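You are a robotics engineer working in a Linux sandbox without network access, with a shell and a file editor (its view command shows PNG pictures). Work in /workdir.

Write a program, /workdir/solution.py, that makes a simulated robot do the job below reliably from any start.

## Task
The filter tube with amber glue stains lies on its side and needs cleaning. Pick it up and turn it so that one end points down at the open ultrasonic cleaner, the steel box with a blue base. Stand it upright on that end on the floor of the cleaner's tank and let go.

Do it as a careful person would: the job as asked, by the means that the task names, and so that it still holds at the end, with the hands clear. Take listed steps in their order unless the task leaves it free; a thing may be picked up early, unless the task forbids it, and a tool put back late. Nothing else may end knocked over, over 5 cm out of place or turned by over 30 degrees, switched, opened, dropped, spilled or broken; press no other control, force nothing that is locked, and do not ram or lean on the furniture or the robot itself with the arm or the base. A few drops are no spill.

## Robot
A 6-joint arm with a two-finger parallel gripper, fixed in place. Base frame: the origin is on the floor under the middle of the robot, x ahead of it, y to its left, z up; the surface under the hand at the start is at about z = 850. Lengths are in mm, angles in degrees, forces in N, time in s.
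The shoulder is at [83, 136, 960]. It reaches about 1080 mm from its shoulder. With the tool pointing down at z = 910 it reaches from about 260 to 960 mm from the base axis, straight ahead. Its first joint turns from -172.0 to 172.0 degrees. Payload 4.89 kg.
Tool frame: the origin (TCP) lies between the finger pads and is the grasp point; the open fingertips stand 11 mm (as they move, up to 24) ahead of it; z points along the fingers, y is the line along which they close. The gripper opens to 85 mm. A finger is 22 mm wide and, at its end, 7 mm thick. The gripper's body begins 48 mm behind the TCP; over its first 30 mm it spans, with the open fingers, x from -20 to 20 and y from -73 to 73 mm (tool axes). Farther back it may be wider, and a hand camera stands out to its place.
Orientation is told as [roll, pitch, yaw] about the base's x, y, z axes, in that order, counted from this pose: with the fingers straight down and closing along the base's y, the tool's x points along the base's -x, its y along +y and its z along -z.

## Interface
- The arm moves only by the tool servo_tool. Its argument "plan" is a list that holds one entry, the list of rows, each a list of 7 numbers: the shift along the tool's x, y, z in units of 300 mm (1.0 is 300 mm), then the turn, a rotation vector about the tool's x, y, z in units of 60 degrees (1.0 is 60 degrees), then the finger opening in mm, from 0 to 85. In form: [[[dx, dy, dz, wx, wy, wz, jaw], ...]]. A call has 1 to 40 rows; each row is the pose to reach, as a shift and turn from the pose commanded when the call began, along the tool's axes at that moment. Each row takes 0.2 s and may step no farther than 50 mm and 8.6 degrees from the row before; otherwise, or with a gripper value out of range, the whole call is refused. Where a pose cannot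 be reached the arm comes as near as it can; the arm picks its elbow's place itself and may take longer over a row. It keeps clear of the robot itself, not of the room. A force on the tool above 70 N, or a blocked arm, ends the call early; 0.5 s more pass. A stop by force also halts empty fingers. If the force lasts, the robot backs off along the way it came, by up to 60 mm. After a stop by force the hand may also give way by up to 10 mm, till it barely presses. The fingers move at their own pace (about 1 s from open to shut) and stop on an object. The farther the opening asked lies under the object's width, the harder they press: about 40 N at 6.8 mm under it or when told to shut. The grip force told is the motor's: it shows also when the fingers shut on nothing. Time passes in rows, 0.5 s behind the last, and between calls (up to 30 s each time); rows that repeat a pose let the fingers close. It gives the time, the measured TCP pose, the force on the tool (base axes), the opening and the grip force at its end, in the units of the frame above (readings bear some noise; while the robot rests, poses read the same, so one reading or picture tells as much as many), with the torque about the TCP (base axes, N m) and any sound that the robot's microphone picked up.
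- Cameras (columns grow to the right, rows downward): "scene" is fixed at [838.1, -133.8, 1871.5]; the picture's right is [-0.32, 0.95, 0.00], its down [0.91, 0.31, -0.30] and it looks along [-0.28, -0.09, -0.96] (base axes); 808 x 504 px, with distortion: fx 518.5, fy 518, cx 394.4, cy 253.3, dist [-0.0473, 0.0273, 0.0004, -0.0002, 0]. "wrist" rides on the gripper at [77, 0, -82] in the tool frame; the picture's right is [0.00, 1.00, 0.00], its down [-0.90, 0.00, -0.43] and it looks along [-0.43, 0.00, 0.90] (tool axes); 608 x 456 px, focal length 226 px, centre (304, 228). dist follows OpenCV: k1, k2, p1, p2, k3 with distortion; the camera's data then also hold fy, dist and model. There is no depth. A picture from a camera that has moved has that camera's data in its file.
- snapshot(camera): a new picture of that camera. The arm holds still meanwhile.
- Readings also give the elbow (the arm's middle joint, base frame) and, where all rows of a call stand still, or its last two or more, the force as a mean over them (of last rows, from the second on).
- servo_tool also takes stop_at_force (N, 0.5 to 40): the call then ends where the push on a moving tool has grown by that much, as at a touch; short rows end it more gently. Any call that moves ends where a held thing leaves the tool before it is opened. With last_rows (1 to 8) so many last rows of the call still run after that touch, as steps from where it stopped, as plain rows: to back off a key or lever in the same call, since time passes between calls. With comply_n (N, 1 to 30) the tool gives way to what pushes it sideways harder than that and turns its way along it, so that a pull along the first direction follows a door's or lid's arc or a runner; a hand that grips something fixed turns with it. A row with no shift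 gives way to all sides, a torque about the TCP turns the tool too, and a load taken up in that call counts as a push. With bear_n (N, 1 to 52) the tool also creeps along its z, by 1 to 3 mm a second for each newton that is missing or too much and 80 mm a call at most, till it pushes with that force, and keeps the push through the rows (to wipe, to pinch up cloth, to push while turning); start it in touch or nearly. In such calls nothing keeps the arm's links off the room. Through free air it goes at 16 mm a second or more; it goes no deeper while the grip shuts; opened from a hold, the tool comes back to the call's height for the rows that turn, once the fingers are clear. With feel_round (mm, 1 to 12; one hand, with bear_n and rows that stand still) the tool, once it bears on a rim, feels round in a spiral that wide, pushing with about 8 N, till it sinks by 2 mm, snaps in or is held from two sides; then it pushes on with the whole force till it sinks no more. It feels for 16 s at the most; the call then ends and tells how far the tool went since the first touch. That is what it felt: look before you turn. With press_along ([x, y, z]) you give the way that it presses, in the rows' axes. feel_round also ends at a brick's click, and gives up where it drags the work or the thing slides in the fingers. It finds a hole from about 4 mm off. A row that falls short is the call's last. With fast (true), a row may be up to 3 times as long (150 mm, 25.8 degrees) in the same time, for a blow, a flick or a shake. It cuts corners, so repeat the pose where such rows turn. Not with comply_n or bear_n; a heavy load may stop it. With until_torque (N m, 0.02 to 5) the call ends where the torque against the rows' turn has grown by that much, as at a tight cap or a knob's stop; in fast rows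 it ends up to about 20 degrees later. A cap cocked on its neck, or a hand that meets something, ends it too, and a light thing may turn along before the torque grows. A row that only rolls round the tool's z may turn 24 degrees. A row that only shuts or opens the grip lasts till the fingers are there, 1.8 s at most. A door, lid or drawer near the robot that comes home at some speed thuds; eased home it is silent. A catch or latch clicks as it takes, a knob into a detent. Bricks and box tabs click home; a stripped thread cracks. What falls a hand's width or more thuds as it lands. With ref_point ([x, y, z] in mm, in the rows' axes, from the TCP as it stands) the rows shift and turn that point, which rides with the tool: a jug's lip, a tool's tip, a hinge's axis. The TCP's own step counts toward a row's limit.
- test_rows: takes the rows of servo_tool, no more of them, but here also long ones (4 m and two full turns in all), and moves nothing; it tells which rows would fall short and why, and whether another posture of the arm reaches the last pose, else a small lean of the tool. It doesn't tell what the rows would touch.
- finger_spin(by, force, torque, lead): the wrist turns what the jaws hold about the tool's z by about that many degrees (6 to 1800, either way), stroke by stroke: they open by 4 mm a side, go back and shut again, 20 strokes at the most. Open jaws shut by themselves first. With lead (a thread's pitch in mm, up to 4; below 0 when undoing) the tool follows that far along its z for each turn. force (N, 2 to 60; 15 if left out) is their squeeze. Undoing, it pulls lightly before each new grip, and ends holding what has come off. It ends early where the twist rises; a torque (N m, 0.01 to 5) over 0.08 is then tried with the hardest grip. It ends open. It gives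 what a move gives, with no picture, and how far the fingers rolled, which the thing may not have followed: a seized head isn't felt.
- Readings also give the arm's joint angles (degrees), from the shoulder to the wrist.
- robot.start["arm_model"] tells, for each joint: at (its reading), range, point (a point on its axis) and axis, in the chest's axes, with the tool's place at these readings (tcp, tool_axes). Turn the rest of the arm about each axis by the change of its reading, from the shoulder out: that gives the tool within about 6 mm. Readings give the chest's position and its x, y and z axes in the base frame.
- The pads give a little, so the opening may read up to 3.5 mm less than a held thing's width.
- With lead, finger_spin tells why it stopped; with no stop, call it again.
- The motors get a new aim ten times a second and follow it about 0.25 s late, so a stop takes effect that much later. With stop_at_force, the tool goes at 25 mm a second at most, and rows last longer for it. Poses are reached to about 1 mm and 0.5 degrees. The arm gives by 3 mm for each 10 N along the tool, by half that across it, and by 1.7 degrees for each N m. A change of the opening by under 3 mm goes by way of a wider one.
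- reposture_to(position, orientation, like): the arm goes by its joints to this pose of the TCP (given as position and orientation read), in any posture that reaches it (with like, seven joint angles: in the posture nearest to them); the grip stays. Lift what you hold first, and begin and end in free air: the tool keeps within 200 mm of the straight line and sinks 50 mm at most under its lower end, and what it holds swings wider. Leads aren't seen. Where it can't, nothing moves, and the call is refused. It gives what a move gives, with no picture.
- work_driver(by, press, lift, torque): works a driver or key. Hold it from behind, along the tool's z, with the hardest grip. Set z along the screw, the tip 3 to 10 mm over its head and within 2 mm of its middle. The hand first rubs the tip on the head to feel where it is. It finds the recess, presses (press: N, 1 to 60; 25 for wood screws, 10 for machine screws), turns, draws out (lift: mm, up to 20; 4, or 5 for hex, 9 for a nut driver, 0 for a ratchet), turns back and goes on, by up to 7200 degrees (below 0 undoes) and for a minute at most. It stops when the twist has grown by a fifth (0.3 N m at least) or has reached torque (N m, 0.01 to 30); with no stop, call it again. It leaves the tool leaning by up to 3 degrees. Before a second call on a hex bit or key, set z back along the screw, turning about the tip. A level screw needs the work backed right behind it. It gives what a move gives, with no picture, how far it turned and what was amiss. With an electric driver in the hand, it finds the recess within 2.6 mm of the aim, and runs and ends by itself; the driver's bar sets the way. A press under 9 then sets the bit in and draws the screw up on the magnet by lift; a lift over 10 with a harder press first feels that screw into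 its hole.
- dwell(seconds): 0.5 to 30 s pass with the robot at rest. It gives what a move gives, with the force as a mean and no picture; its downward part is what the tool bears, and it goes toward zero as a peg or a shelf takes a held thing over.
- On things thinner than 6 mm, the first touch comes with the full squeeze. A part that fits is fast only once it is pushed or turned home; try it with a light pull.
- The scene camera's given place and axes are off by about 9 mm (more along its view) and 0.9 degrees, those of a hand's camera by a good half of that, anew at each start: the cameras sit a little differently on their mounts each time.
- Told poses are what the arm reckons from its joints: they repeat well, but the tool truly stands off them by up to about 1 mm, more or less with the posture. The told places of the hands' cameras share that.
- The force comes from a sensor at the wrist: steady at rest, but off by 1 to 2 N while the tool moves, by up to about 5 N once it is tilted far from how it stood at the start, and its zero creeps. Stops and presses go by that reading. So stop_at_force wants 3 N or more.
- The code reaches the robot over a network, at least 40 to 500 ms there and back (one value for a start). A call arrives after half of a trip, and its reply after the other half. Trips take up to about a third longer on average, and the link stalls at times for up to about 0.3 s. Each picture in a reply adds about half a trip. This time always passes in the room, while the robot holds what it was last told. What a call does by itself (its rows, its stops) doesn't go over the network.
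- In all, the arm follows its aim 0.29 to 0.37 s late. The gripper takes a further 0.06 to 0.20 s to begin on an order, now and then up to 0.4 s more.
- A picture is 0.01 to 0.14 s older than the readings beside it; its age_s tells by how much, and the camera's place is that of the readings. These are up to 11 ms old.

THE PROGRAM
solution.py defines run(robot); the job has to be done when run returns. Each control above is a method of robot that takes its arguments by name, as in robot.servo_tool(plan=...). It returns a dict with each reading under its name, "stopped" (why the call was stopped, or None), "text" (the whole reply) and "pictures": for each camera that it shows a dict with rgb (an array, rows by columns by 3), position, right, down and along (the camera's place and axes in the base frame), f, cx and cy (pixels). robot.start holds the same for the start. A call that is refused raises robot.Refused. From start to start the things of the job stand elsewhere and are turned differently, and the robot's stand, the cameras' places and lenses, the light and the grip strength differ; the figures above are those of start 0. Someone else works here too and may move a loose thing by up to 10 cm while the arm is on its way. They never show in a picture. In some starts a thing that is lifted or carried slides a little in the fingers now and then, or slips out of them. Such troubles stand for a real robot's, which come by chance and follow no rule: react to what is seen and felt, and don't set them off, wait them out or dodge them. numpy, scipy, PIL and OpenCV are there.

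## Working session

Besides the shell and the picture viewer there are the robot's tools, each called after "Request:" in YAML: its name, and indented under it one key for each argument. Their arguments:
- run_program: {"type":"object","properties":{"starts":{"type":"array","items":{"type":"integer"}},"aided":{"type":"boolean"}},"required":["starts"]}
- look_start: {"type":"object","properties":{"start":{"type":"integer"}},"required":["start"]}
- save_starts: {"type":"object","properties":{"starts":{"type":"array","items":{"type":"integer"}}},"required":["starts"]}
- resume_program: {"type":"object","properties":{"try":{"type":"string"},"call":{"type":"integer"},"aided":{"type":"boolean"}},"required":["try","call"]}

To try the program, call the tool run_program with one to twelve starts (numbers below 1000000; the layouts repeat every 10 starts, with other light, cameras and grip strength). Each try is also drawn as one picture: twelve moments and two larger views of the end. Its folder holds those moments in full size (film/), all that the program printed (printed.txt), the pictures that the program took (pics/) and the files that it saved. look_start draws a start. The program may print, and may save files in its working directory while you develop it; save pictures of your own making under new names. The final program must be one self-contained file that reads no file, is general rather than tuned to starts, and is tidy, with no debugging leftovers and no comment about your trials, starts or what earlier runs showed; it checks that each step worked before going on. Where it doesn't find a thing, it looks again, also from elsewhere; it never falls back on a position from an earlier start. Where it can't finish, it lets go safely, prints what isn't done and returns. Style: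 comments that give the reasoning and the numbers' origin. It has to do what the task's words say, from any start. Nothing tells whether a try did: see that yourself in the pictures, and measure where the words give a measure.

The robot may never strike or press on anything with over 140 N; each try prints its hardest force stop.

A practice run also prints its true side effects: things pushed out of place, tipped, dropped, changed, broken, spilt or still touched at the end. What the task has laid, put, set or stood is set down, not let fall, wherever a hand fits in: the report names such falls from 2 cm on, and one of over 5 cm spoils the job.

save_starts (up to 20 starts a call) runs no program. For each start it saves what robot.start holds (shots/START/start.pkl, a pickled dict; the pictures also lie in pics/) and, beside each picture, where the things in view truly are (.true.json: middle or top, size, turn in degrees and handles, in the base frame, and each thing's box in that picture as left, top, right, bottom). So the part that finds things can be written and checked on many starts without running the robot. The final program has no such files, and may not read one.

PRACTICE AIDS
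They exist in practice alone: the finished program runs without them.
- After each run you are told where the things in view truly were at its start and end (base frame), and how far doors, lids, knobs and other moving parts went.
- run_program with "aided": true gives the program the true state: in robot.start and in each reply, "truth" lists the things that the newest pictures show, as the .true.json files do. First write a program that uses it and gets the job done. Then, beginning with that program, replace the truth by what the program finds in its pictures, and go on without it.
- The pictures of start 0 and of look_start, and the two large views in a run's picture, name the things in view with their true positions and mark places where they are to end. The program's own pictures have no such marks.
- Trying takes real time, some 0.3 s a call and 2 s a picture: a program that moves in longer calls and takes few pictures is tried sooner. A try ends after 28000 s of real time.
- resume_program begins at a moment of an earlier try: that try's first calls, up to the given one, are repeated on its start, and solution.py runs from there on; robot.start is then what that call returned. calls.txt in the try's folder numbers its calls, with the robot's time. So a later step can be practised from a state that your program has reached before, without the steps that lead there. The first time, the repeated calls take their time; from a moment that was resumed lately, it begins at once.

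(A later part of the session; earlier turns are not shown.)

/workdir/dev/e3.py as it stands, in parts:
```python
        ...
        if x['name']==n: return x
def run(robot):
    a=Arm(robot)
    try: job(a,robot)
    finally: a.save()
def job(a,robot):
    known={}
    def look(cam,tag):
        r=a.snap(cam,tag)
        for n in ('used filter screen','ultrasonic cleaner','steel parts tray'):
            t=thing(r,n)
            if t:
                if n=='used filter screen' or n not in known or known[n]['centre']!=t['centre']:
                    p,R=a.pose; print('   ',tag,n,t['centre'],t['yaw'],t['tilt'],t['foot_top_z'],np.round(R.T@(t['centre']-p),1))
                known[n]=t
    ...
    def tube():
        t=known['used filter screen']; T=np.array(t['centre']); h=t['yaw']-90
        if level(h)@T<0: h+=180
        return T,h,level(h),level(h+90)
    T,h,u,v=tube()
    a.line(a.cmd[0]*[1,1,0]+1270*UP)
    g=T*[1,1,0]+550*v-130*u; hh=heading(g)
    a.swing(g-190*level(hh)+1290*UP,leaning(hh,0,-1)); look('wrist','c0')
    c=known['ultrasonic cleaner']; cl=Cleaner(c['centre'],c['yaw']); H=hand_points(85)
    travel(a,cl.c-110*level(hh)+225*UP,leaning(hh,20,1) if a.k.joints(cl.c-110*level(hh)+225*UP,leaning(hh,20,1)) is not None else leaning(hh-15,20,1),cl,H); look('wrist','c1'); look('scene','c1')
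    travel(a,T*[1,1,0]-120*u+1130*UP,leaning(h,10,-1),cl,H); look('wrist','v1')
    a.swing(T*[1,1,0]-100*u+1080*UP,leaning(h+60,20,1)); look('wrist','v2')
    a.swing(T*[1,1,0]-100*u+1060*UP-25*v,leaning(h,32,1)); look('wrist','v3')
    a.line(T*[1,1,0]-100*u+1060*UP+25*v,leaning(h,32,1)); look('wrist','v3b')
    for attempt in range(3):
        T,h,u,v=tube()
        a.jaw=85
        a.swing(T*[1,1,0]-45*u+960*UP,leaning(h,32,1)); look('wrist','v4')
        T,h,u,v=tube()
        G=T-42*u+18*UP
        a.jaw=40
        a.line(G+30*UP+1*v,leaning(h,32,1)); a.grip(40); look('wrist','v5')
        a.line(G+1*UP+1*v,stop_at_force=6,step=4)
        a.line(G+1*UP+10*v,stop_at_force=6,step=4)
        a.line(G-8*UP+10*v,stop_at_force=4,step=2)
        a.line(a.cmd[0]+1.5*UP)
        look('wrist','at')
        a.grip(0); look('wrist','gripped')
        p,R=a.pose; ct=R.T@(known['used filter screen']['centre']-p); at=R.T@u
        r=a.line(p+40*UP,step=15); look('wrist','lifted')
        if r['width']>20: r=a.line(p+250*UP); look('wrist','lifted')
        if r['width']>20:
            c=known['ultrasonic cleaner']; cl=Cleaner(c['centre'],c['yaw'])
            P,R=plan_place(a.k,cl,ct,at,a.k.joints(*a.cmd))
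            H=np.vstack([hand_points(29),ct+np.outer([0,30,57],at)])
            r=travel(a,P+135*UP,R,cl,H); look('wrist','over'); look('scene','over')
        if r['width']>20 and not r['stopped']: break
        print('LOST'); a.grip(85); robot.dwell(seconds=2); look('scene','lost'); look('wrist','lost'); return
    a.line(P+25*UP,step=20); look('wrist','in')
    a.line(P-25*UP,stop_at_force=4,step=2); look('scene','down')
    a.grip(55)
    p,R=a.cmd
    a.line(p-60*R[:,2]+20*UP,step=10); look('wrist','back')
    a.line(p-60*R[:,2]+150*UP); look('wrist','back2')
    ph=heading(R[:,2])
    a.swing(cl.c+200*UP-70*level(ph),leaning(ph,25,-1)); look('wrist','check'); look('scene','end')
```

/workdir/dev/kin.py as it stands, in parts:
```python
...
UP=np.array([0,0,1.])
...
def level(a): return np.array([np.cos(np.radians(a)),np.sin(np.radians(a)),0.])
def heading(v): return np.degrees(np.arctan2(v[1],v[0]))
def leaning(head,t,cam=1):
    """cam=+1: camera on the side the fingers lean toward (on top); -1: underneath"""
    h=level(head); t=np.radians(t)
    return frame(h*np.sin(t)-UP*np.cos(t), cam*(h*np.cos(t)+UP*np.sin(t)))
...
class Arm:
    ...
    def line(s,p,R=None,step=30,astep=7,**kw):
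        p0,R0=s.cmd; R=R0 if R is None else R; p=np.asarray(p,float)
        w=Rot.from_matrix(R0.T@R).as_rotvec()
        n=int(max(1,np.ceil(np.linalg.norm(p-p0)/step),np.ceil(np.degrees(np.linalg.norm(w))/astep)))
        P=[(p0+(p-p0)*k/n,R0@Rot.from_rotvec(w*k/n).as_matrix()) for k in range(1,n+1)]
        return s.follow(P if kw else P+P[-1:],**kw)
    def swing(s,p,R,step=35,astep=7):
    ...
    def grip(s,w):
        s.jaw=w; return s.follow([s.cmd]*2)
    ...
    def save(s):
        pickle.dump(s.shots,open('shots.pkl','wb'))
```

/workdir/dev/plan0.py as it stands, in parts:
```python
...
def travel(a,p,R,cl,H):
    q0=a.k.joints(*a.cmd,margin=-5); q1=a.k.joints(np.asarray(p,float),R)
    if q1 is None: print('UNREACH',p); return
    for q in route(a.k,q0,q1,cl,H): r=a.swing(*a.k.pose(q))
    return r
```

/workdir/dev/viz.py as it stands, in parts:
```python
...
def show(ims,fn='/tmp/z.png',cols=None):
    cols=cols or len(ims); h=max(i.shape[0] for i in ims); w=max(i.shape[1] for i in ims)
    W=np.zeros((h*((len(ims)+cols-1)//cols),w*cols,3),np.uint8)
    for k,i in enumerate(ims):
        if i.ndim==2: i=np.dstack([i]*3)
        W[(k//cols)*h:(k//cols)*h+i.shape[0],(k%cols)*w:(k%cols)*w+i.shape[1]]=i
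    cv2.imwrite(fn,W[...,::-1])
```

Request:
run_program:
  starts: [0,1,2]
  aided: true

```text
start 0: the program ran to its end; ended at 69 s after 47 calls; force stops 0; side effects: none; picture: runs/005_start0/film.png
truly, at the start (base frame, mm): used filter screen middle [562.0, -506.0, 868.0], turned 45.0 degrees; cleaner lid middle [802.0, 36.0, 1132.0], turned to 105.0 degrees (shut 0.0, open 105.0); ultrasonic cleaner plug middle [727.0, 150.0, 950.0], turned 45.0 degrees; coil tester plug middle [493.0, -83.0, 950.0], turned 45.0 degrees; ultrasonic cleaner cord middle [734.0, 74.0, 865.0]; coil tester cord middle [530.0, -126.0, 865.0]; coil test key middle [686.0, -177.0, 900.0], slid to -0.0 (shut 0.0, open 2.0); ultrasonic cleaner middle [851.0, -62.0, 947.0], turned 27.0 degrees; coil tester middle [643.0, -191.0, 888.0], turned 45.0 degrees; pulse counter plug middle [394.0, -182.0, 950.0], turned 45.0 degrees; cleaner timer dial middle [850.0, -174.0, 892.0], turned to 0.0 degrees (shut 0.0, open 180.0); encoder wheel crank middle [526.0, -314.0, 914.0], turned to 0.0 degrees (shut 0.0, open 360.0)
truly, at the end (base frame, mm): used filter screen middle [855.0, -66.0, 1003.0], turned 114.0 degrees; cleaner lid middle [802.0, 36.0, 1132.0], turned to 105.0 degrees (shut 0.0, open 105.0); ultrasonic cleaner middle [851.0, -62.0, 947.0], turned 27.0 degrees; cleaner timer dial middle [850.0, -174.0, 892.0], turned to 0.0 degrees (shut 0.0, open 180.0); ultrasonic cleaner plug middle [727.0, 150.0, 950.0], turned 45.0 degrees; coil tester middle [643.0, -191.0, 888.0], turned 45.0 degrees; sponge middle [912.0, -233.0, 866.0]; coil tester plug middle [493.0, -83.0, 950.0], turned 45.0 degrees; ultrasonic cleaner cord middle [734.0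, 74.0, 865.0]; air pump knob middle [1156.0, -216.0, 1042.0], slid to -0.0 (shut 0.0, open 60.0); filter housing cap middle [1043.0, -329.0, 965.0], turned 45.0 degrees; parts brush middle [1032.0, -113.0, 867.0], turned 37.0 degrees; wire basket middle [785.0, -346.0, 897.0], turned 45.0 degrees
truly, parts that move: cleaner lid turns from 0 (shut) to 105 (open) degrees: 105 at the start, 105 to 105 on the way, 105 at the end; coil test key slides from 0 (shut) to 2 (open) mm: -0 at the start, -0 to -0 on the way, -0 at the end; cleaner timer dial turns from 0 (shut) to 180 (open) degrees: 0 at the start, 0 to 0 on the way, 0 at the end; encoder wheel crank turns from 0 (shut) to 360 (open) degrees: 0 at the start, 0 to 0 on the way, 0 at the end; counter zero key slides from 0 (shut) to 2 (open) mm: -0 at the start, -0 to -0 on the way, -0 at the end; nozzle case lid turns from 0 (shut) to 170 (open) degrees: -0 at the start, -0 to -0 on the way, -0 at the end; needle case lid turns from 0 (shut) to 170 (open) degrees: -0 at the start, -0 to -0 on the way, -0 at the end; nozzle case lid turns from 0 (shut) to 170 (open) degrees: -0 at the start, -0 to -0 on the way, -0 at the end
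.1 []
    at used filter screen [596.0, -492.0, 868.0] -101.0 90 [851.0, 885.0] [ 42.  -23.9  38.9]
t39.3 [539.3, -469.1, 879.3] err 0.2 0.3 F [-1.0, -0.6, 0.4] T [0.09, -0.11, 0.1] w 29.7 40.2 ['mean force: [-0.9, -0.31, -0.03]']
    gripped used filter screen [596.0, -513.0, 868.0] -126.0 90 [851.0, 886.0] [54.6 -9.  47. ]
    gripped steel parts tray [611.0, -483.0, 859.0] 41.0 0 [850.0, 868.0] [ 40.8 -40.8  49.1]
t41.1 [539.2, -468.4, 919.3] err 0.7 0.3 F [-0.4, -0.7, -1.9] T [0.03, -0.1, 0.03] w 29.7 40.2 []
    lifted used filter screen [596.0, -513.0, 908.0] -126.0 90 [890.0, 925.0] [55.1 -8.7 47.3]
t43.7 [539.3, -468.7, 1129.3] err 0.4 0.2 F [-0.8, -0.8, -1.7] T [0.05, -0.14, 0.06] w 29.2 39.5 []
    lifted used filter screen [596.0, -514.0, 1118.0] -126.0 90 [1101.0, 1135.0] [55.3 -8.1 47.6]
place [12.5 18.4 37.   0.   0. ] [-29.  28.  91. 152.  39. -50.]
t52.6 [836.8, -61.2, 1208.5] err 0.8 0.3 F [-0.4, 0.2, -2.3] T [0.05, -0.28, -0.02] w 29.2 39.8 []
    over used filter screen [851.0, -60.0, 1137.0] 115.0 8 [1078.0, 1196.0] [54.6 -7.9 47.7]
    over used filter screen [851.0, -60.0, 1137.0] 115.0 8 [1078.0, 1196.0] [54.6 -7.9 47.7]
t55.4 [836.5, -61.7, 1099.1] err 0.1 0.3 F [-1.0, 0.0, -1.6] T [0.04, -0.28, -0.03] w 29.2 40.0 []
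    in used filter screen [851.0, -60.0, 1028.0] 115.0 8 [969.0, 1087.0] [53.9 -7.7 47.9]
t59.3 [836.1, -61.7, 1075.4] err 26.3 0.3 F [-0.2, 0.1, -0.5] T [0.04, -0.27, -0.02] w 29.2 39.4 ["stopped in row 15: the force on the tool changed by as much as was asked; the commanded pose now lies on the row's line, as far along as the tool got"]
    down used filter screen [850.0, -60.0, 1004.0] 115.0 8 [945.0, 1063.0] [54.5 -7.2 47.6]
t61.3 [836.0, -61.6, 1075.5] err 0.2 0.1 F [-0.5, 0.3, -1.2] T [0.04, -0.21, -0.04] w 54.8 0.0 ['mean force: [-0.6, 0.21, -1.22]']
t63.9 [796.1, -92.6, 1127.0] err 0.8 0.0 F [-0.6, 0.1, -1.6] T [0.09, -0.27, -0.02] w 54.8 0.0 []
    back used filter screen [855.0, -66.0, 1003.0] 114.0 0 [946.0, 1060.0] [ 72.8 -14.6 118.5]
t66.1 [795.8, -91.8, 1256.8] err 1.0 0.1 F [-0.7, 0.1, -2.2] T [0.12, -0.35, -0.03] w 54.8 0.0 []
    back2 used filter screen [855.0, -66.0, 1003.0] 114.0 0 [946.0, 1060.0] [183.3 -16.  186.4]
t68.3 [796.0, -103.3, 1243.8] err 1.3 0.3 F [0.1, 0.6, -1.3] T [-0.02, -0.07, 0.02] w 54.8 0.0 []
    check used filter screen [855.0, -66.0, 1003.0] 114.0 0 [946.0, 1060.0] [ 37.9  -5.4 247.8]
    end used filter screen [855.0, -66.0, 1003.0] 114.0 0 [946.0, 1060.0] [ 37.9  -5.4 247.8]

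start 1: the program ran to its end; ended at 64 s after 47 calls; force stops 0; side effects: none; picture: runs/005_start1/film.png
truly, at the start (base frame, mm): used filter screen middle [526.0, -542.0, 868.0], turned 45.0 degrees; ultrasonic cleaner plug middle [692.0, 114.0, 950.0], turned 45.0 degrees; coil tester plug middle [458.0, -119.0, 950.0], turned 45.0 degrees
truly, at the end (base frame, mm): used filter screen middle [809.0, -76.0, 1003.0], turned -65.0 degrees; cleaner lid middle [889.0, -16.0, 1132.0], turned to 105.0 degrees (shut 0.0, open 105.0); ultrasonic cleaner middle [801.0, -83.0, 947.0], turned -53.0 degrees; cleaner start key middle [774.0, -187.0, 894.0], slid to -0.0 (shut 0.0, open 2.0); cleaner timer dial middle [691.0, -102.0, 892.0], turned to 0.0 degrees (shut 0.0, open 180.0); coil test key middle [650.0, -212.0, 900.0], slid to -0.0 (shut 0.0, open 2.0); ultrasonic cleaner plug middle [692.0, 114.0, 950.0], turned 45.0 degrees; coil tester middle [608.0, -226.0, 888.0], turned 45.0 degrees; coil tester plug middle [458.0, -119.0, 950.0], turned 45.0 degrees; ultrasonic cleaner cord middle [769.0, 60.0, 866.0]; sponge middle [877.0, -269.0, 866.0]; air pump knob middle [1121.0, -251.0, 1042.0], slid to -0.0 (shut 0.0, open 60.0); filter housing cap middle [1008.0, -364.0, 965.0], turned 45.0 degrees
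truly, parts that move: cleaner lid turns from 0 (shut) to 105 (open) degrees: 105 at the start, 105 to 105 on the way, 105 at the end; cleaner timer dial turns from 0 (shut) to 180 (open) degrees: 0 at the start, 0 to 0 on the way, 0 at the end; coil test key slides from 0 (shut) to 2 (open) mm: -0 at the start, -0 to -0 on the way, -0 at the end; cleaner start key slides from 0 (shut) to 2 (open) mm: -0 at the start, -0 to -0 on the way, -0 at the end; counter zero key slides from 0 (shut) to 2 (open) mm: -0 at the start, -0 to -0 on the way, -0 at the end; encoder wheel crank turns from 0 (shut) to 360 (open) degrees: 0 at the start, 0 to 0 on the way, 0 at the end; nozzle case lid turns from 0 (shut) to 170 (open) degrees: -0 at the start, -0 to -0 on the way, -0 at the end; needle case lid turns from 0 (shut) to 170 (open) degrees: -0 at the start, -0 to -0 on the way, -0 at the end
.16] w 40.8 0.1 []
    at used filter screen [528.0, -540.0, 868.0] 42.0 90 [851.0, 885.0] [30.3  7.  31.5]
    at steel parts tray [565.0, -502.0, 859.0] 45.0 0 [850.0, 868.0] [ 24.8 -46.   38.7]
t37.2 [503.0, -505.0, 879.7] err 0.5 0.2 F [-2.1, -2.0, 0.7] T [0.24, -0.23, 0.18] w 28.4 37.2 ['mean force: [-1.94, -1.66, 0.6]']
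    gripped used filter screen [533.0, -535.0, 868.0] 45.0 90 [851.0, 886.0] [29.8 -0.1 32.4]
t38.8 [503.0, -504.8, 919.6] err 0.2 0.2 F [-1.0, -1.9, -0.7] T [0.25, -0.18, 0.14] w 28.4 36.8 []
    lifted used filter screen [533.0, -535.0, 908.0] 45.0 90 [891.0, 926.0] [30.   0.  32.3]
t41.2 [502.8, -504.8, 1129.6] err 0.3 0.2 F [-1.8, -1.2, -1.1] T [0.13, -0.29, 0.15] w 28.4 37.2 []
    lifted used filter screen [533.0, -535.0, 1118.0] 45.0 90 [1101.0, 1136.0] [30.1 -0.1 32.4]
place [ 8.9 10.9 37.  10.   0. ] [-32.  26.  98. 153.  37. -54.]
t49.9 [799.6, -83.5, 1180.0] err 0.7 0.1 F [-2.3, -2.2, -0.9] T [0.21, -0.25, 0.03] w 28.4 36.5 []
    over used filter screen [809.0, -76.0, 1137.0] -65.0 0 [1080.0, 1194.0] [30.2  0.2 32.9]
    over used filter screen [809.0, -77.0, 1137.0] -65.0 0 [1080.0, 1194.0] [30.5 -0.6 32.4]
t52.2 [799.6, -83.7, 1070.1] err 0.4 0.1 F [-2.5, -1.5, -0.1] T [0.1, -0.2, -0.04] w 28.4 36.8 []
    in used filter screen [809.0, -77.0, 1027.0] -65.0 0 [970.0, 1084.0] [30.5 -0.4 32.5]
t55.9 [799.6, -83.8, 1045.5] err 25.1 0.2 F [-1.7, -1.9, 0.3] T [0.16, -0.25, 0.02] w 28.4 36.5 ["stopped in row 15: the force on the tool changed by as much as was asked; the commanded pose now lies on the row's line, as far along as the tool got"]
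    down used filter screen [809.0, -76.0, 1003.0] -65.0 0 [946.0, 1060.0] [29.7  0.5 32.8]
t57.7 [799.6, -83.8, 1045.5] err 0.0 0.0 F [-2.0, -1.7, -0.7] T [0.2, -0.25, 0.01] w 55.6 0.0 ['mean force: [-1.96, -1.5, -0.45]']
t60.2 [758.9, -114.5, 1097.1] err 0.2 0.1 F [-1.7, -0.9, -1.2] T [0.18, -0.29, -0.05] w 55.6 0.1 []
    back used filter screen [809.0, -76.0, 1003.0] -65.0 0 [946.0, 1060.0] [ 46.7   0.6 103.3]
t62.2 [759.3, -114.5, 1226.4] err 0.9 0.0 F [-2.4, -1.3, 0.0] T [0.11, -0.21, -0.06] w 55.6 0.3 []
    back2 used filter screen [809.0, -76.0, 1003.0] -65.0 0 [946.0, 1060.0] [156.7   0.7 171.1]
t64.2 [745.5, -125.2, 1243.7] err 0.6 0.2 F [-0.2, -1.2, -0.9] T [0.21, -0.09, 0.05] w 55.6 0.0 []
    check used filter screen [809.0, -76.0, 1003.0] -65.0 0 [946.0, 1060.0] [ 28.5   1.1 252.1]
    end used filter screen [809.0, -76.0, 1003.0] -65.0 0 [946.0, 1060.0] [ 28.5   1.1 252.1]

start 2: the program ran to its end; ended at 68 s after 47 calls; force stops 0; side effects: none; picture: runs/005_start2/film.png
truly, at the start (base frame, mm): used filter screen middle [805.0, -561.0, 868.0], turned 90.0 degrees; cleaner lid middle [556.0, -72.0, 1132.0], turned to 105.0 degrees (shut 0.0, open 105.0); coil tester plug middle [458.0, -310.0, 950.0], turned 90.0 degrees; ultrasonic cleaner plug middle [458.0, 20.0, 950.0], turned 90.0 degrees; pulse counter plug middle [458.0, -450.0, 950.0], turned 90.0 degrees; coil test key middle [660.0, -240.0, 900.0], slid to -0.0 (shut 0.0, open 2.0); coil tester cord middle [514.0, -315.0, 865.0]; coil tester middle [640.0, -280.0, 888.0], turned 90.0 degrees; ultrasonic cleaner middle [620.0, 18.0, 947.0], turned 145.0 degrees; ultrasonic cleaner cord middle [522.0, -43.0, 867.0]; encoder wheel crank middle [644.0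, -450.0, 914.0], turned to 0.0 degrees (shut 0.0, open 360.0)
truly, at the end (base frame, mm): used filter screen middle [615.0, 10.0, 1003.0], turned 133.0 degrees; cleaner lid middle [556.0, -72.0, 1132.0], turned to 105.0 degrees (shut 0.0, open 105.0); ultrasonic cleaner middle [620.0, 18.0, 947.0], turned 145.0 degrees; cleaner start key middle [615.0, 125.0, 894.0], slid to -0.0 (shut 0.0, open 2.0); ultrasonic cleaner plug middle [458.0, 20.0, 950.0], turned 90.0 degrees; cleaner timer dial middle [720.0, 69.0, 892.0], turned to 0.0 degrees (shut 0.0, open 180.0); air pump knob middle [1020.0, 65.0, 1042.0], slid to -0.0 (shut 0.0, open 60.0); parts brush middle [860.0, 50.0, 867.0], turned 82.0 degrees
truly, parts that move: cleaner lid turns from 0 (shut) to 105 (open) degrees: 105 at the start, 105 to 105 on the way, 105 at the end; coil test key slides from 0 (shut) to 2 (open) mm: -0 at the start, -0 to -0 on the way, -0 at the end; encoder wheel crank turns from 0 (shut) to 360 (open) degrees: 0 at the start, 0 to 0 on the way, 0 at the end; cleaner timer dial turns from 0 (shut) to 180 (open) degrees: 0 at the start, 0 to 0 on the way, 0 at the end; counter zero key slides from 0 (shut) to 2 (open) mm: -0 at the start, -0 to -0 on the way, -0 at the end; nozzle case lid turns from 0 (shut) to 170 (open) degrees: -0 at the start, -0 to -0 on the way, -0 at the end; needle case lid turns from 0 (shut) to 170 (open) degrees: -0 at the start, -0 to -0 on the way, -0 at the end; nozzle case lid turns from 0 (shut) to 170 (open) degrees: -0 at the start, -0 to -0 on the way, -0 at the end
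, 885.0] [28.3  6.8 34.6]
t40.0 [763.2, -550.5, 880.7] err 1.6 0.3 F [-0.2, -0.6, 3.0] T [0.04, 0.04, 0.02] w 28.8 24.7 ['mean force: [0.03, -0.27, 1.68]', 'the forearm leant on something, up to 13 N']
    gripped used filter screen [807.0, -550.0, 868.0] 91.0 90 [851.0, 886.0] [30.4 -0.4 34. ]
t41.8 [762.9, -551.1, 919.2] err 1.6 0.2 F [0.8, 0.1, -1.0] T [0.01, 0.11, -0.03] w 28.5 25.0 ['the forearm leant on something, up to 5 N']
    lifted used filter screen [807.0, -551.0, 907.0] 91.0 90 [889.0, 924.0] [31.   0.  33.7]
t44.6 [762.8, -549.7, 1130.9] err 0.9 0.0 F [0.3, -0.2, -0.3] T [0.03, 0.08, -0.01] w 28.5 24.9 []
    lifted used filter screen [807.0, -549.0, 1118.0] 91.0 90 [1101.0, 1136.0] [30.7 -0.6 34.3]
place [  7.6  10.5 235.   10.    0. ] [  4.  34.  66.  54. 131. 147.]
via 10
t48.3 [746.0, -224.3, 1199.8] err 1.2 0.4 F [0.1, -0.6, -0.4] T [0.07, 0.02, -0.01] w 28.5 24.5 []
t51.7 [622.1, 21.0, 1180.7] err 1.5 0.4 F [-1.6, -1.1, -0.9] T [0.08, -0.08, 0.05] w 28.5 24.8 []
    over used filter screen [615.0, 11.0, 1137.0] 133.0 0 [1080.0, 1194.0] [30.5 -0.3 33.6]
    over used filter screen [615.0, 11.0, 1137.0] 133.0 0 [1080.0, 1194.0] [30.5 -0.3 33.6]
t54.3 [622.3, 20.3, 1071.3] err 0.7 0.1 F [-1.5, -1.9, 0.9] T [0.28, -0.17, -0.02] w 28.5 25.1 []
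    in used filter screen [615.0, 10.0, 1027.0] 133.0 0 [970.0, 1084.0] [30.8 -0.3 34.3]
t58.1 [621.9, 19.8, 1046.6] err 24.8 0.1 F [-1.2, -1.3, 1.7] T [0.2, -0.14, 0.02] w 28.5 24.6 ["stopped in row 15: the force on the tool changed by as much as was asked; the commanded pose now lies on the row's line, as far along as the tool got"]
    down used filter screen [615.0, 10.0, 1003.0] 133.0 0 [946.0, 1060.0] [30.6 -0.2 33.3]
t60.3 [621.9, 19.8, 1046.6] err 0.0 0.0 F [-1.0, -1.5, 0.8] T [0.23, -0.11, -0.04] w 54.7 0.0 ['mean force: [-1.21, -1.6, 0.8]']
t62.9 [650.4, 61.7, 1098.1] err 0.8 0.1 F [-1.5, -1.5, 0.0] T [0.16, -0.1, 0.0] w 54.7 0.0 []
    back used filter screen [615.0, 10.0, 1003.0] 133.0 0 [946.0, 1060.0] [ 47.3   0.2 103.6]
t65.1 [651.7, 61.4, 1228.7] err 0.7 0.2 F [-1.8, -1.6, 1.1] T [0.25, -0.18, 0.03] w 54.7 0.1 []
    back2 used filter screen [615.0, 10.0, 1003.0] 133.0 0 [946.0, 1060.0] [157.3  -2.  173.7]
t67.2 [660.6, 75.5, 1244.1] err 0.5 0.4 F [-0.7, -0.3, 0.3] T [0.07, -0.13, 0.02] w 54.7 0.1 []
    check used filter screen [615.0, 10.0, 1003.0] 133.0 0 [946.0, 1060.0] [ 30.4   1.8 252.1]
    end used filter screen [615.0, 10.0, 1003.0] 133.0 0 [946.0, 1060.0] [ 30.4   1.8 252.1]
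```

```bash
cd /workdir; head -c 5200 runs/005_start0/printed.txt | cut -c1-170 | sed 's/ F \[.*\] w/ w/; s/used filter screen/tube/' | head -36; echo; grep -A8 "v5 used" runs/005_start1/printed.txt | cut -c1-150;  grep -A6 "v5 used" runs/005_start2/printed.txt | cut -c1-170
```

```text
    start tube [562.0, -506.0, 868.0] 45.0 90 [851.0, 885.0] [  41.4 -550.2  297.6]
    start ultrasonic cleaner [851.0, -62.0, 947.0] 27.0 0 [850.0, 1044.0] [-247.6 -106.2  218.6]
    start tube [562.0, -506.0, 868.0] 45.0 90 [851.0, 885.0] [  41.4 -550.2  297.6]
t2.2 [602.9, 44.2, 1269.7] err 0.6 0.0 w 85.3 0.1 []
t3.7 [669.0, -19.7, 1290.1] err 0.2 0.1 w 85.3 0.0 []
    c0 tube [562.0, -506.0, 868.0] 45.0 90 [851.0, 885.0] [  93.4 -489.1  422.1]
t10.4 [741.0, -59.0, 1268.7] err 0.4 0.2 w 85.3 0.0 []
    c1 tube [562.0, -506.0, 868.0] 45.0 90 [851.0, 885.0] [-294.   452.4  318.3]
    c1 tube [562.0, -506.0, 868.0] 45.0 90 [851.0, 885.0] [-294.   452.4  318.3]
t16.1 [476.8, -421.8, 1129.6] err 0.8 0.2 w 85.3 0.1 []
    v1 tube [562.0, -506.0, 868.0] 45.0 90 [851.0, 885.0] [-72.5  -0.5 278.4]
    v1 steel parts tray [601.0, -467.0, 859.0] 45.0 0 [850.0, 868.0] [-71.1  54.6 287.5]
t20.9 [491.7, -435.4, 1080.0] err 0.4 0.4 w 85.3 0.1 []
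    v2 tube [562.0, -506.0, 868.0] 45.0 90 [851.0, 885.0] [-25.   86.9 216.1]
t24.1 [473.7, -452.8, 1059.9] err 0.2 0.1 w 85.3 0.1 []
    v3 tube [562.0, -506.0, 868.0] 45.0 90 [851.0, 885.0] [-17.2 -25.2 215.7]
t25.7 [509.5, -417.5, 1059.3] err 0.9 0.2 w 85.3 0.0 []
    v3b tube [562.0, -506.0, 868.0] 45.0 90 [851.0, 885.0] [-17.2  24.9 215.1]
t27.7 [530.6, -473.9, 959.7] err 0.6 0.2 w 85.3 0.1 []
    v4 tube [562.0, -506.0, 868.0] 45.0 90 [851.0, 885.0] [-10.7   0.2 101.5]
t29.3 [533.3, -475.2, 915.3] err 0.9 0.3 w 40.8 0.0 []
t30.5 [533.3, -475.2, 915.6] err 0.6 0.3 w 40.8 0.0 ['mean force: [-0.15, -0.5, -0.39]']
    v5 tube [590.0, -495.0, 869.0] -96.0 90 [853.0, 884.0] [ 21.5 -26.1  68.1]
t33.0 [533.4, -475.3, 887.4] err 0.6 0.3 w 40.8 0.0 []
t34.4 [539.4, -468.7, 886.4] err 0.8 0.3 w 40.8 0.0 []
t36.2 [539.5, -469.1, 878.1] err 0.2 0.2 w 40.8 0.3 []
t37.3 [539.4, -469.2, 879.0] err 0.5 0.3 w 40.8 0.1 []
    at tube [596.0, -492.0, 868.0] -101.0 90 [851.0, 885.0] [ 42.  -23.9  38.9]
t39.3 [539.3, -469.1, 879.3] err 0.2 0.3 w 29.7 40.2 ['mean force: [-0.9, -0.31, -0.03]']
    gripped tube [596.0, -513.0, 868.0] -126.0 90 [851.0, 886.0] [54.6 -9.  47. ]
    gripped steel parts tray [611.0, -483.0, 859.0] 41.0 0 [850.0, 868.0] [ 40.8 -40.8  49.1]
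t41.1 [539.2, -468.4, 919.3] err 0.7 0.3 w 29.7 40.2 []
    lifted tube [596.0, -513.0, 908.0] -126.0 90 [890.0, 925.0] [55.1 -8.7 47.3]
t43.7 [539.3, -468.7, 1129.3] err 0.4 0.2 w 29.2 39.5 []
    lifted tube [596.0, -514.0, 1118.0] -126.0 90 [1101.0, 1135.0] [55.3 -8.1 47.6]
place [12.5 18.4 37.   0.   0. ] [-29.  28.  91. 152.  39. -50.]

    v5 used filter screen [526.0, -542.0, 868.0] 45.0 90 [851.0, 885.0] [11.2  1.  62.9]
t31.5 [496.7, -511.4, 887.2] err 0.4 0.2 F [-2.0, -1.1, 1.4] T [0.24, -0.26, 0.19] w 40.5 0.0 []
t32.8 [503.0, -505.4, 886.5] err 0.6 0.2 F [-1.8, -2.0, 0.5] T [0.27, -0.24, 0.18] w 40.8 0.7 []
t34.5 [503.1, -505.0, 878.7] err 0.8 0.2 F [-1.2, -1.5, 2.8] T [0.19, -0.21, 0.15] w 40.8 0.1 []
t35.6 [503.1, -505.0, 878.7] err 0.9 0.2 F [-1.7, -1.4, 0.6] T [0.17, -0.26, 0.16] w 40.8 0.1 []
    at used filter screen [528.0, -540.0, 868.0] 42.0 90 [851.0, 885.0] [30.3  7.  31.5]
    at steel parts tray [565.0, -502.0, 859.0] 45.0 0 [850.0, 868.0] [ 24.8 -46.   38.7]
t37.2 [503.0, -505.0, 879.7] err 0.5 0.2 F [-2.1, -2.0, 0.7] T [0.24, -0.23, 0.18] w 28.4 37.2 ['mean force: [-1.94, -1.66, 0.6]']
    gripped used filter screen [533.0, -535.0, 868.0] 45.0 90 [851.0, 886.0] [29.8 -0.1 32.4]
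    v5 used filter screen [805.0, -561.0, 868.0] 90.0 90 [851.0, 885.0] [10.   1.1 63.1]
t33.9 [763.0, -560.0, 887.1] err 0.1 0.2 F [1.1, 0.1, 0.5] T [0.02, 0.17, -0.01] w 40.8 0.1 []
t35.3 [762.8, -551.1, 887.1] err 0.2 0.2 F [0.7, -0.4, 0.5] T [0.05, 0.11, 0.01] w 40.8 0.1 []
t37.1 [763.8, -551.3, 882.3] err 4.4 0.5 F [0.7, 0.2, 1.2] T [-0.01, 0.19, -0.02] w 40.8 0.0 ['the forearm leant on something, up to 17 N']
t38.2 [763.6, -551.2, 882.1] err 1.7 0.1 F [0.4, 0.7, 0.9] T [-0.06, 0.12, -0.05] w 40.8 0.2 ['the forearm leant on something, up to 17 N']
    at used filter screen [806.0, -558.0, 868.0] 87.0 90 [851.0, 885.0] [28.3  6.8 34.6]
t40.0 [763.2, -550.5, 880.7] err 1.6 0.3 F [-0.2, -0.6, 3.0] T [0.04, 0.04, 0.02] w 28.8 24.7 ['mean force: [0.03, -0.27, 1.68]', 'the forearm leant on something, up to 1
```

```bash
cd /workdir/dev; python3 -c "
from viz import *
S=pickle.load(open('../runs/005_start0/shots.pkl','rb'))
W=[s for s in S if s['cam']=='wrist']
print([s['tag'] for s in W])
show([cv2.resize(s['pic']['rgb'],(456,342),interpolation=cv2.INTER_AREA) for s in W[1:13]],cols=4)
"
```

```text
['start', 'c0', 'c1', 'v1', 'v2', 'v3', 'v3b', 'v4', 'v5', 'at', 'gripped', 'lifted', 'lifted', 'over', 'in', 'back', 'back2', 'check']
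```

View /tmp/z.png

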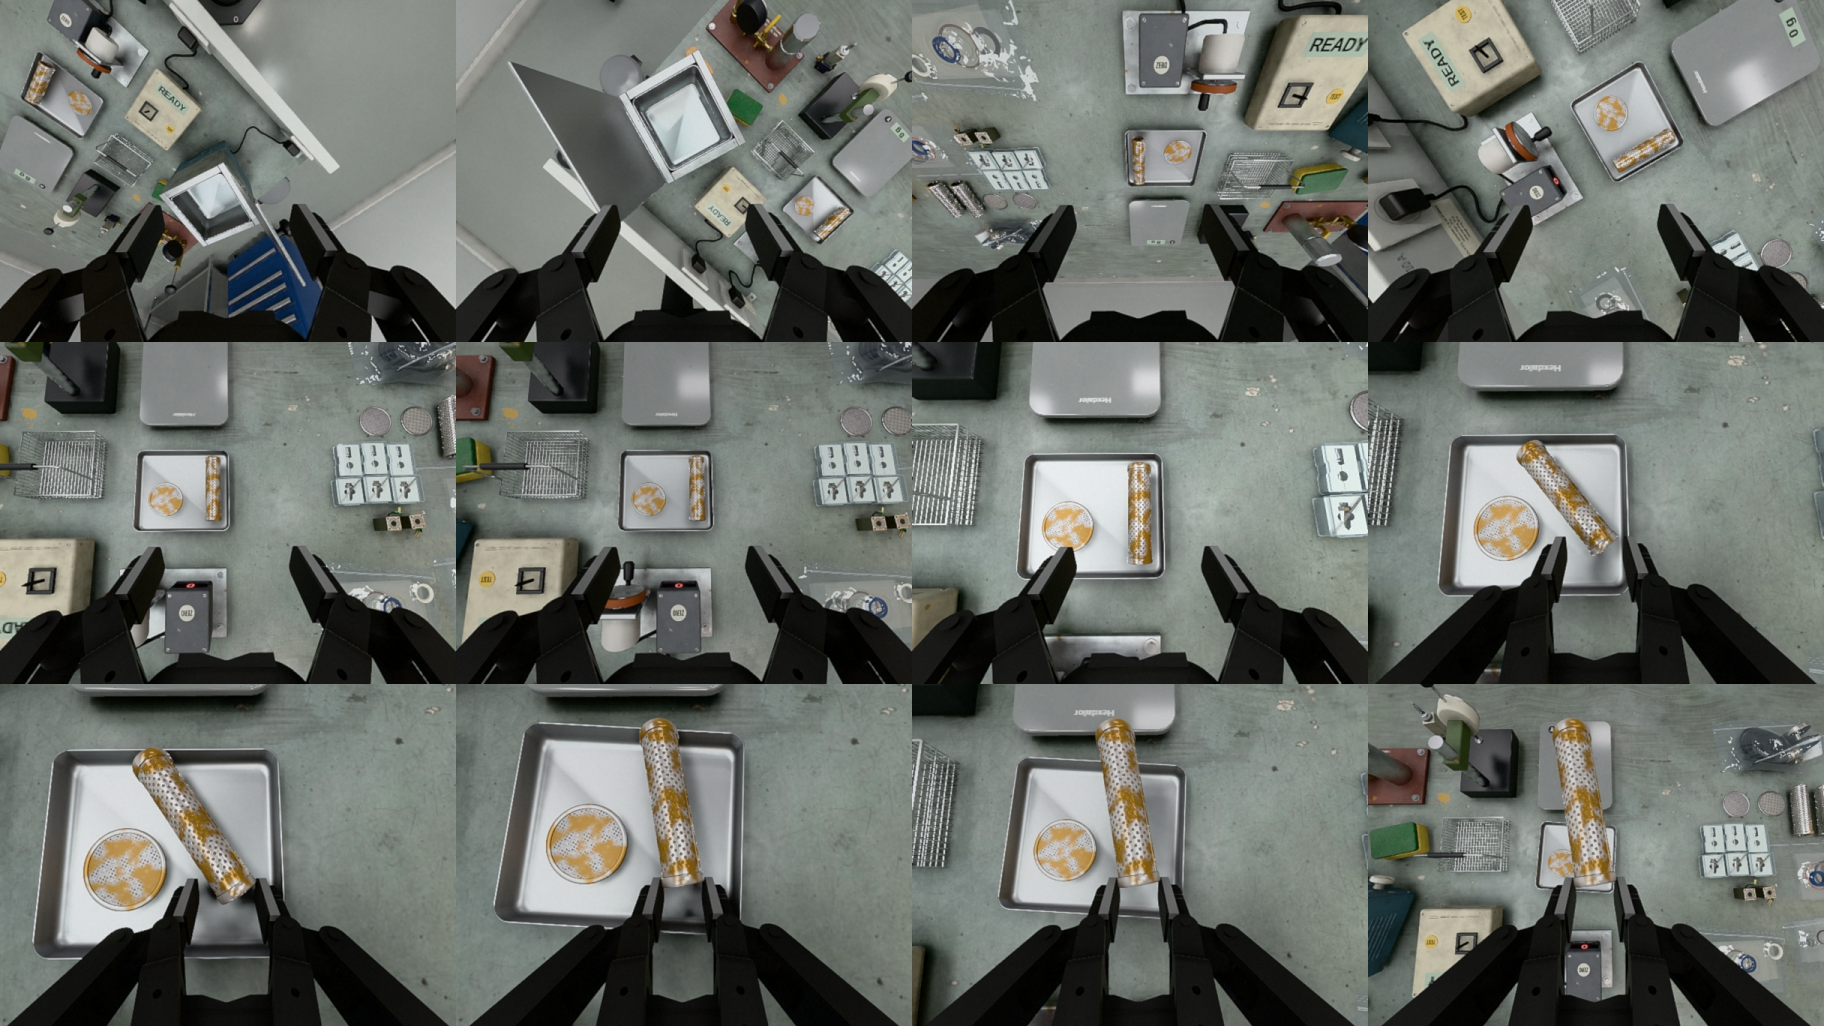

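```bash
cd /workdir/dev
python3 - <<'EOF'
s=open('e3.py').read()
s=s.replace("""def run(robot):
    a=Arm(robot)
    try: job(a,robot)
    finally: a.save()
""","""import builtins
LOG=[]
def print(*x): LOG.append(' '.join(map(str,x)))
def run(robot):
    a=Arm(robot)
    try: job(a,robot)
    finally:
        a.save(); open('log.txt','w').write('\\n'.join(LOG))
        builtins.print([l[:6]+l[l.rfind('[')-1:][:70] for l in LOG if 'leant' in l or 'LOST' in l or 'MOVED' in l or 'UNREA' in l or 'NO ROU' in l][:5])
""")
i=s.index("    travel(a,T*[1,1,0]-120*u+1130*UP"); j=s.index("        a.line(G+1*UP+1*v")
s=s[:i]+"""    T0=T*[1,1,0]
    for tag,p,R in (('s0',T0-170*u+1220*UP,leaning(h,0,-1)),('s1',T0-150*u+30*v+1190*UP,leaning(h+90,10,1)),('s2',T0-170*u+1150*UP,leaning(h+10,25,1))):
        travel(a,p,R,cl,H); look('wrist',tag)
        a.line(p+45*v); look('wrist',tag+'v')
        a.line(p-45*u); look('wrist',tag+'u')
    lean=26 if np.hypot(*T[:2])>950 else 32
    for attempt in range(4):
        T,h,u,v=tube()
        a.jaw=85
        a.swing(T*[1,1,0]-45*u+960*UP,leaning(h,lean,1)); look('wrist','v4')
        T,h,u,v=tube()
        G=T-42*u+18*UP
        a.jaw=40
        a.line(G+30*UP+1*v,leaning(h,lean,1)); a.grip(40); look('wrist','v5')
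        if np.linalg.norm(tube()[0]-T)>3 or abs(tube()[1]-h)>3:
            print('MOVED',tube()[:2]); a.line(G+100*UP); continue
"""+s[j:]
s=s.replace("r=travel(a,P+135*UP,R,cl,H); look('wrist','over'); look('scene','over')","""hp=level(heading(R[:,2]))
            r=travel(a,P+230*UP-60*hp,R@Rot.from_euler('y',25,degrees=True).as_matrix(),cl,H) or r; look('wrist','pre')
        if r['width']>20 and not r['stopped']:
            r=a.swing(P+135*UP,R); look('wrist','over'); look('scene','over')""")
s=s.replace("print('LOST');","print('LOST',r['text'][-300:]);")
s=s.replace("        if r['width']>20 and not r['stopped']: break","        if r['width']>20 and not r['stopped']: break")
open('e3.py','w').write(s)
EOF
cat kin.py plan0.py e3.py > ../solution.py
```

```text
(no output)
```

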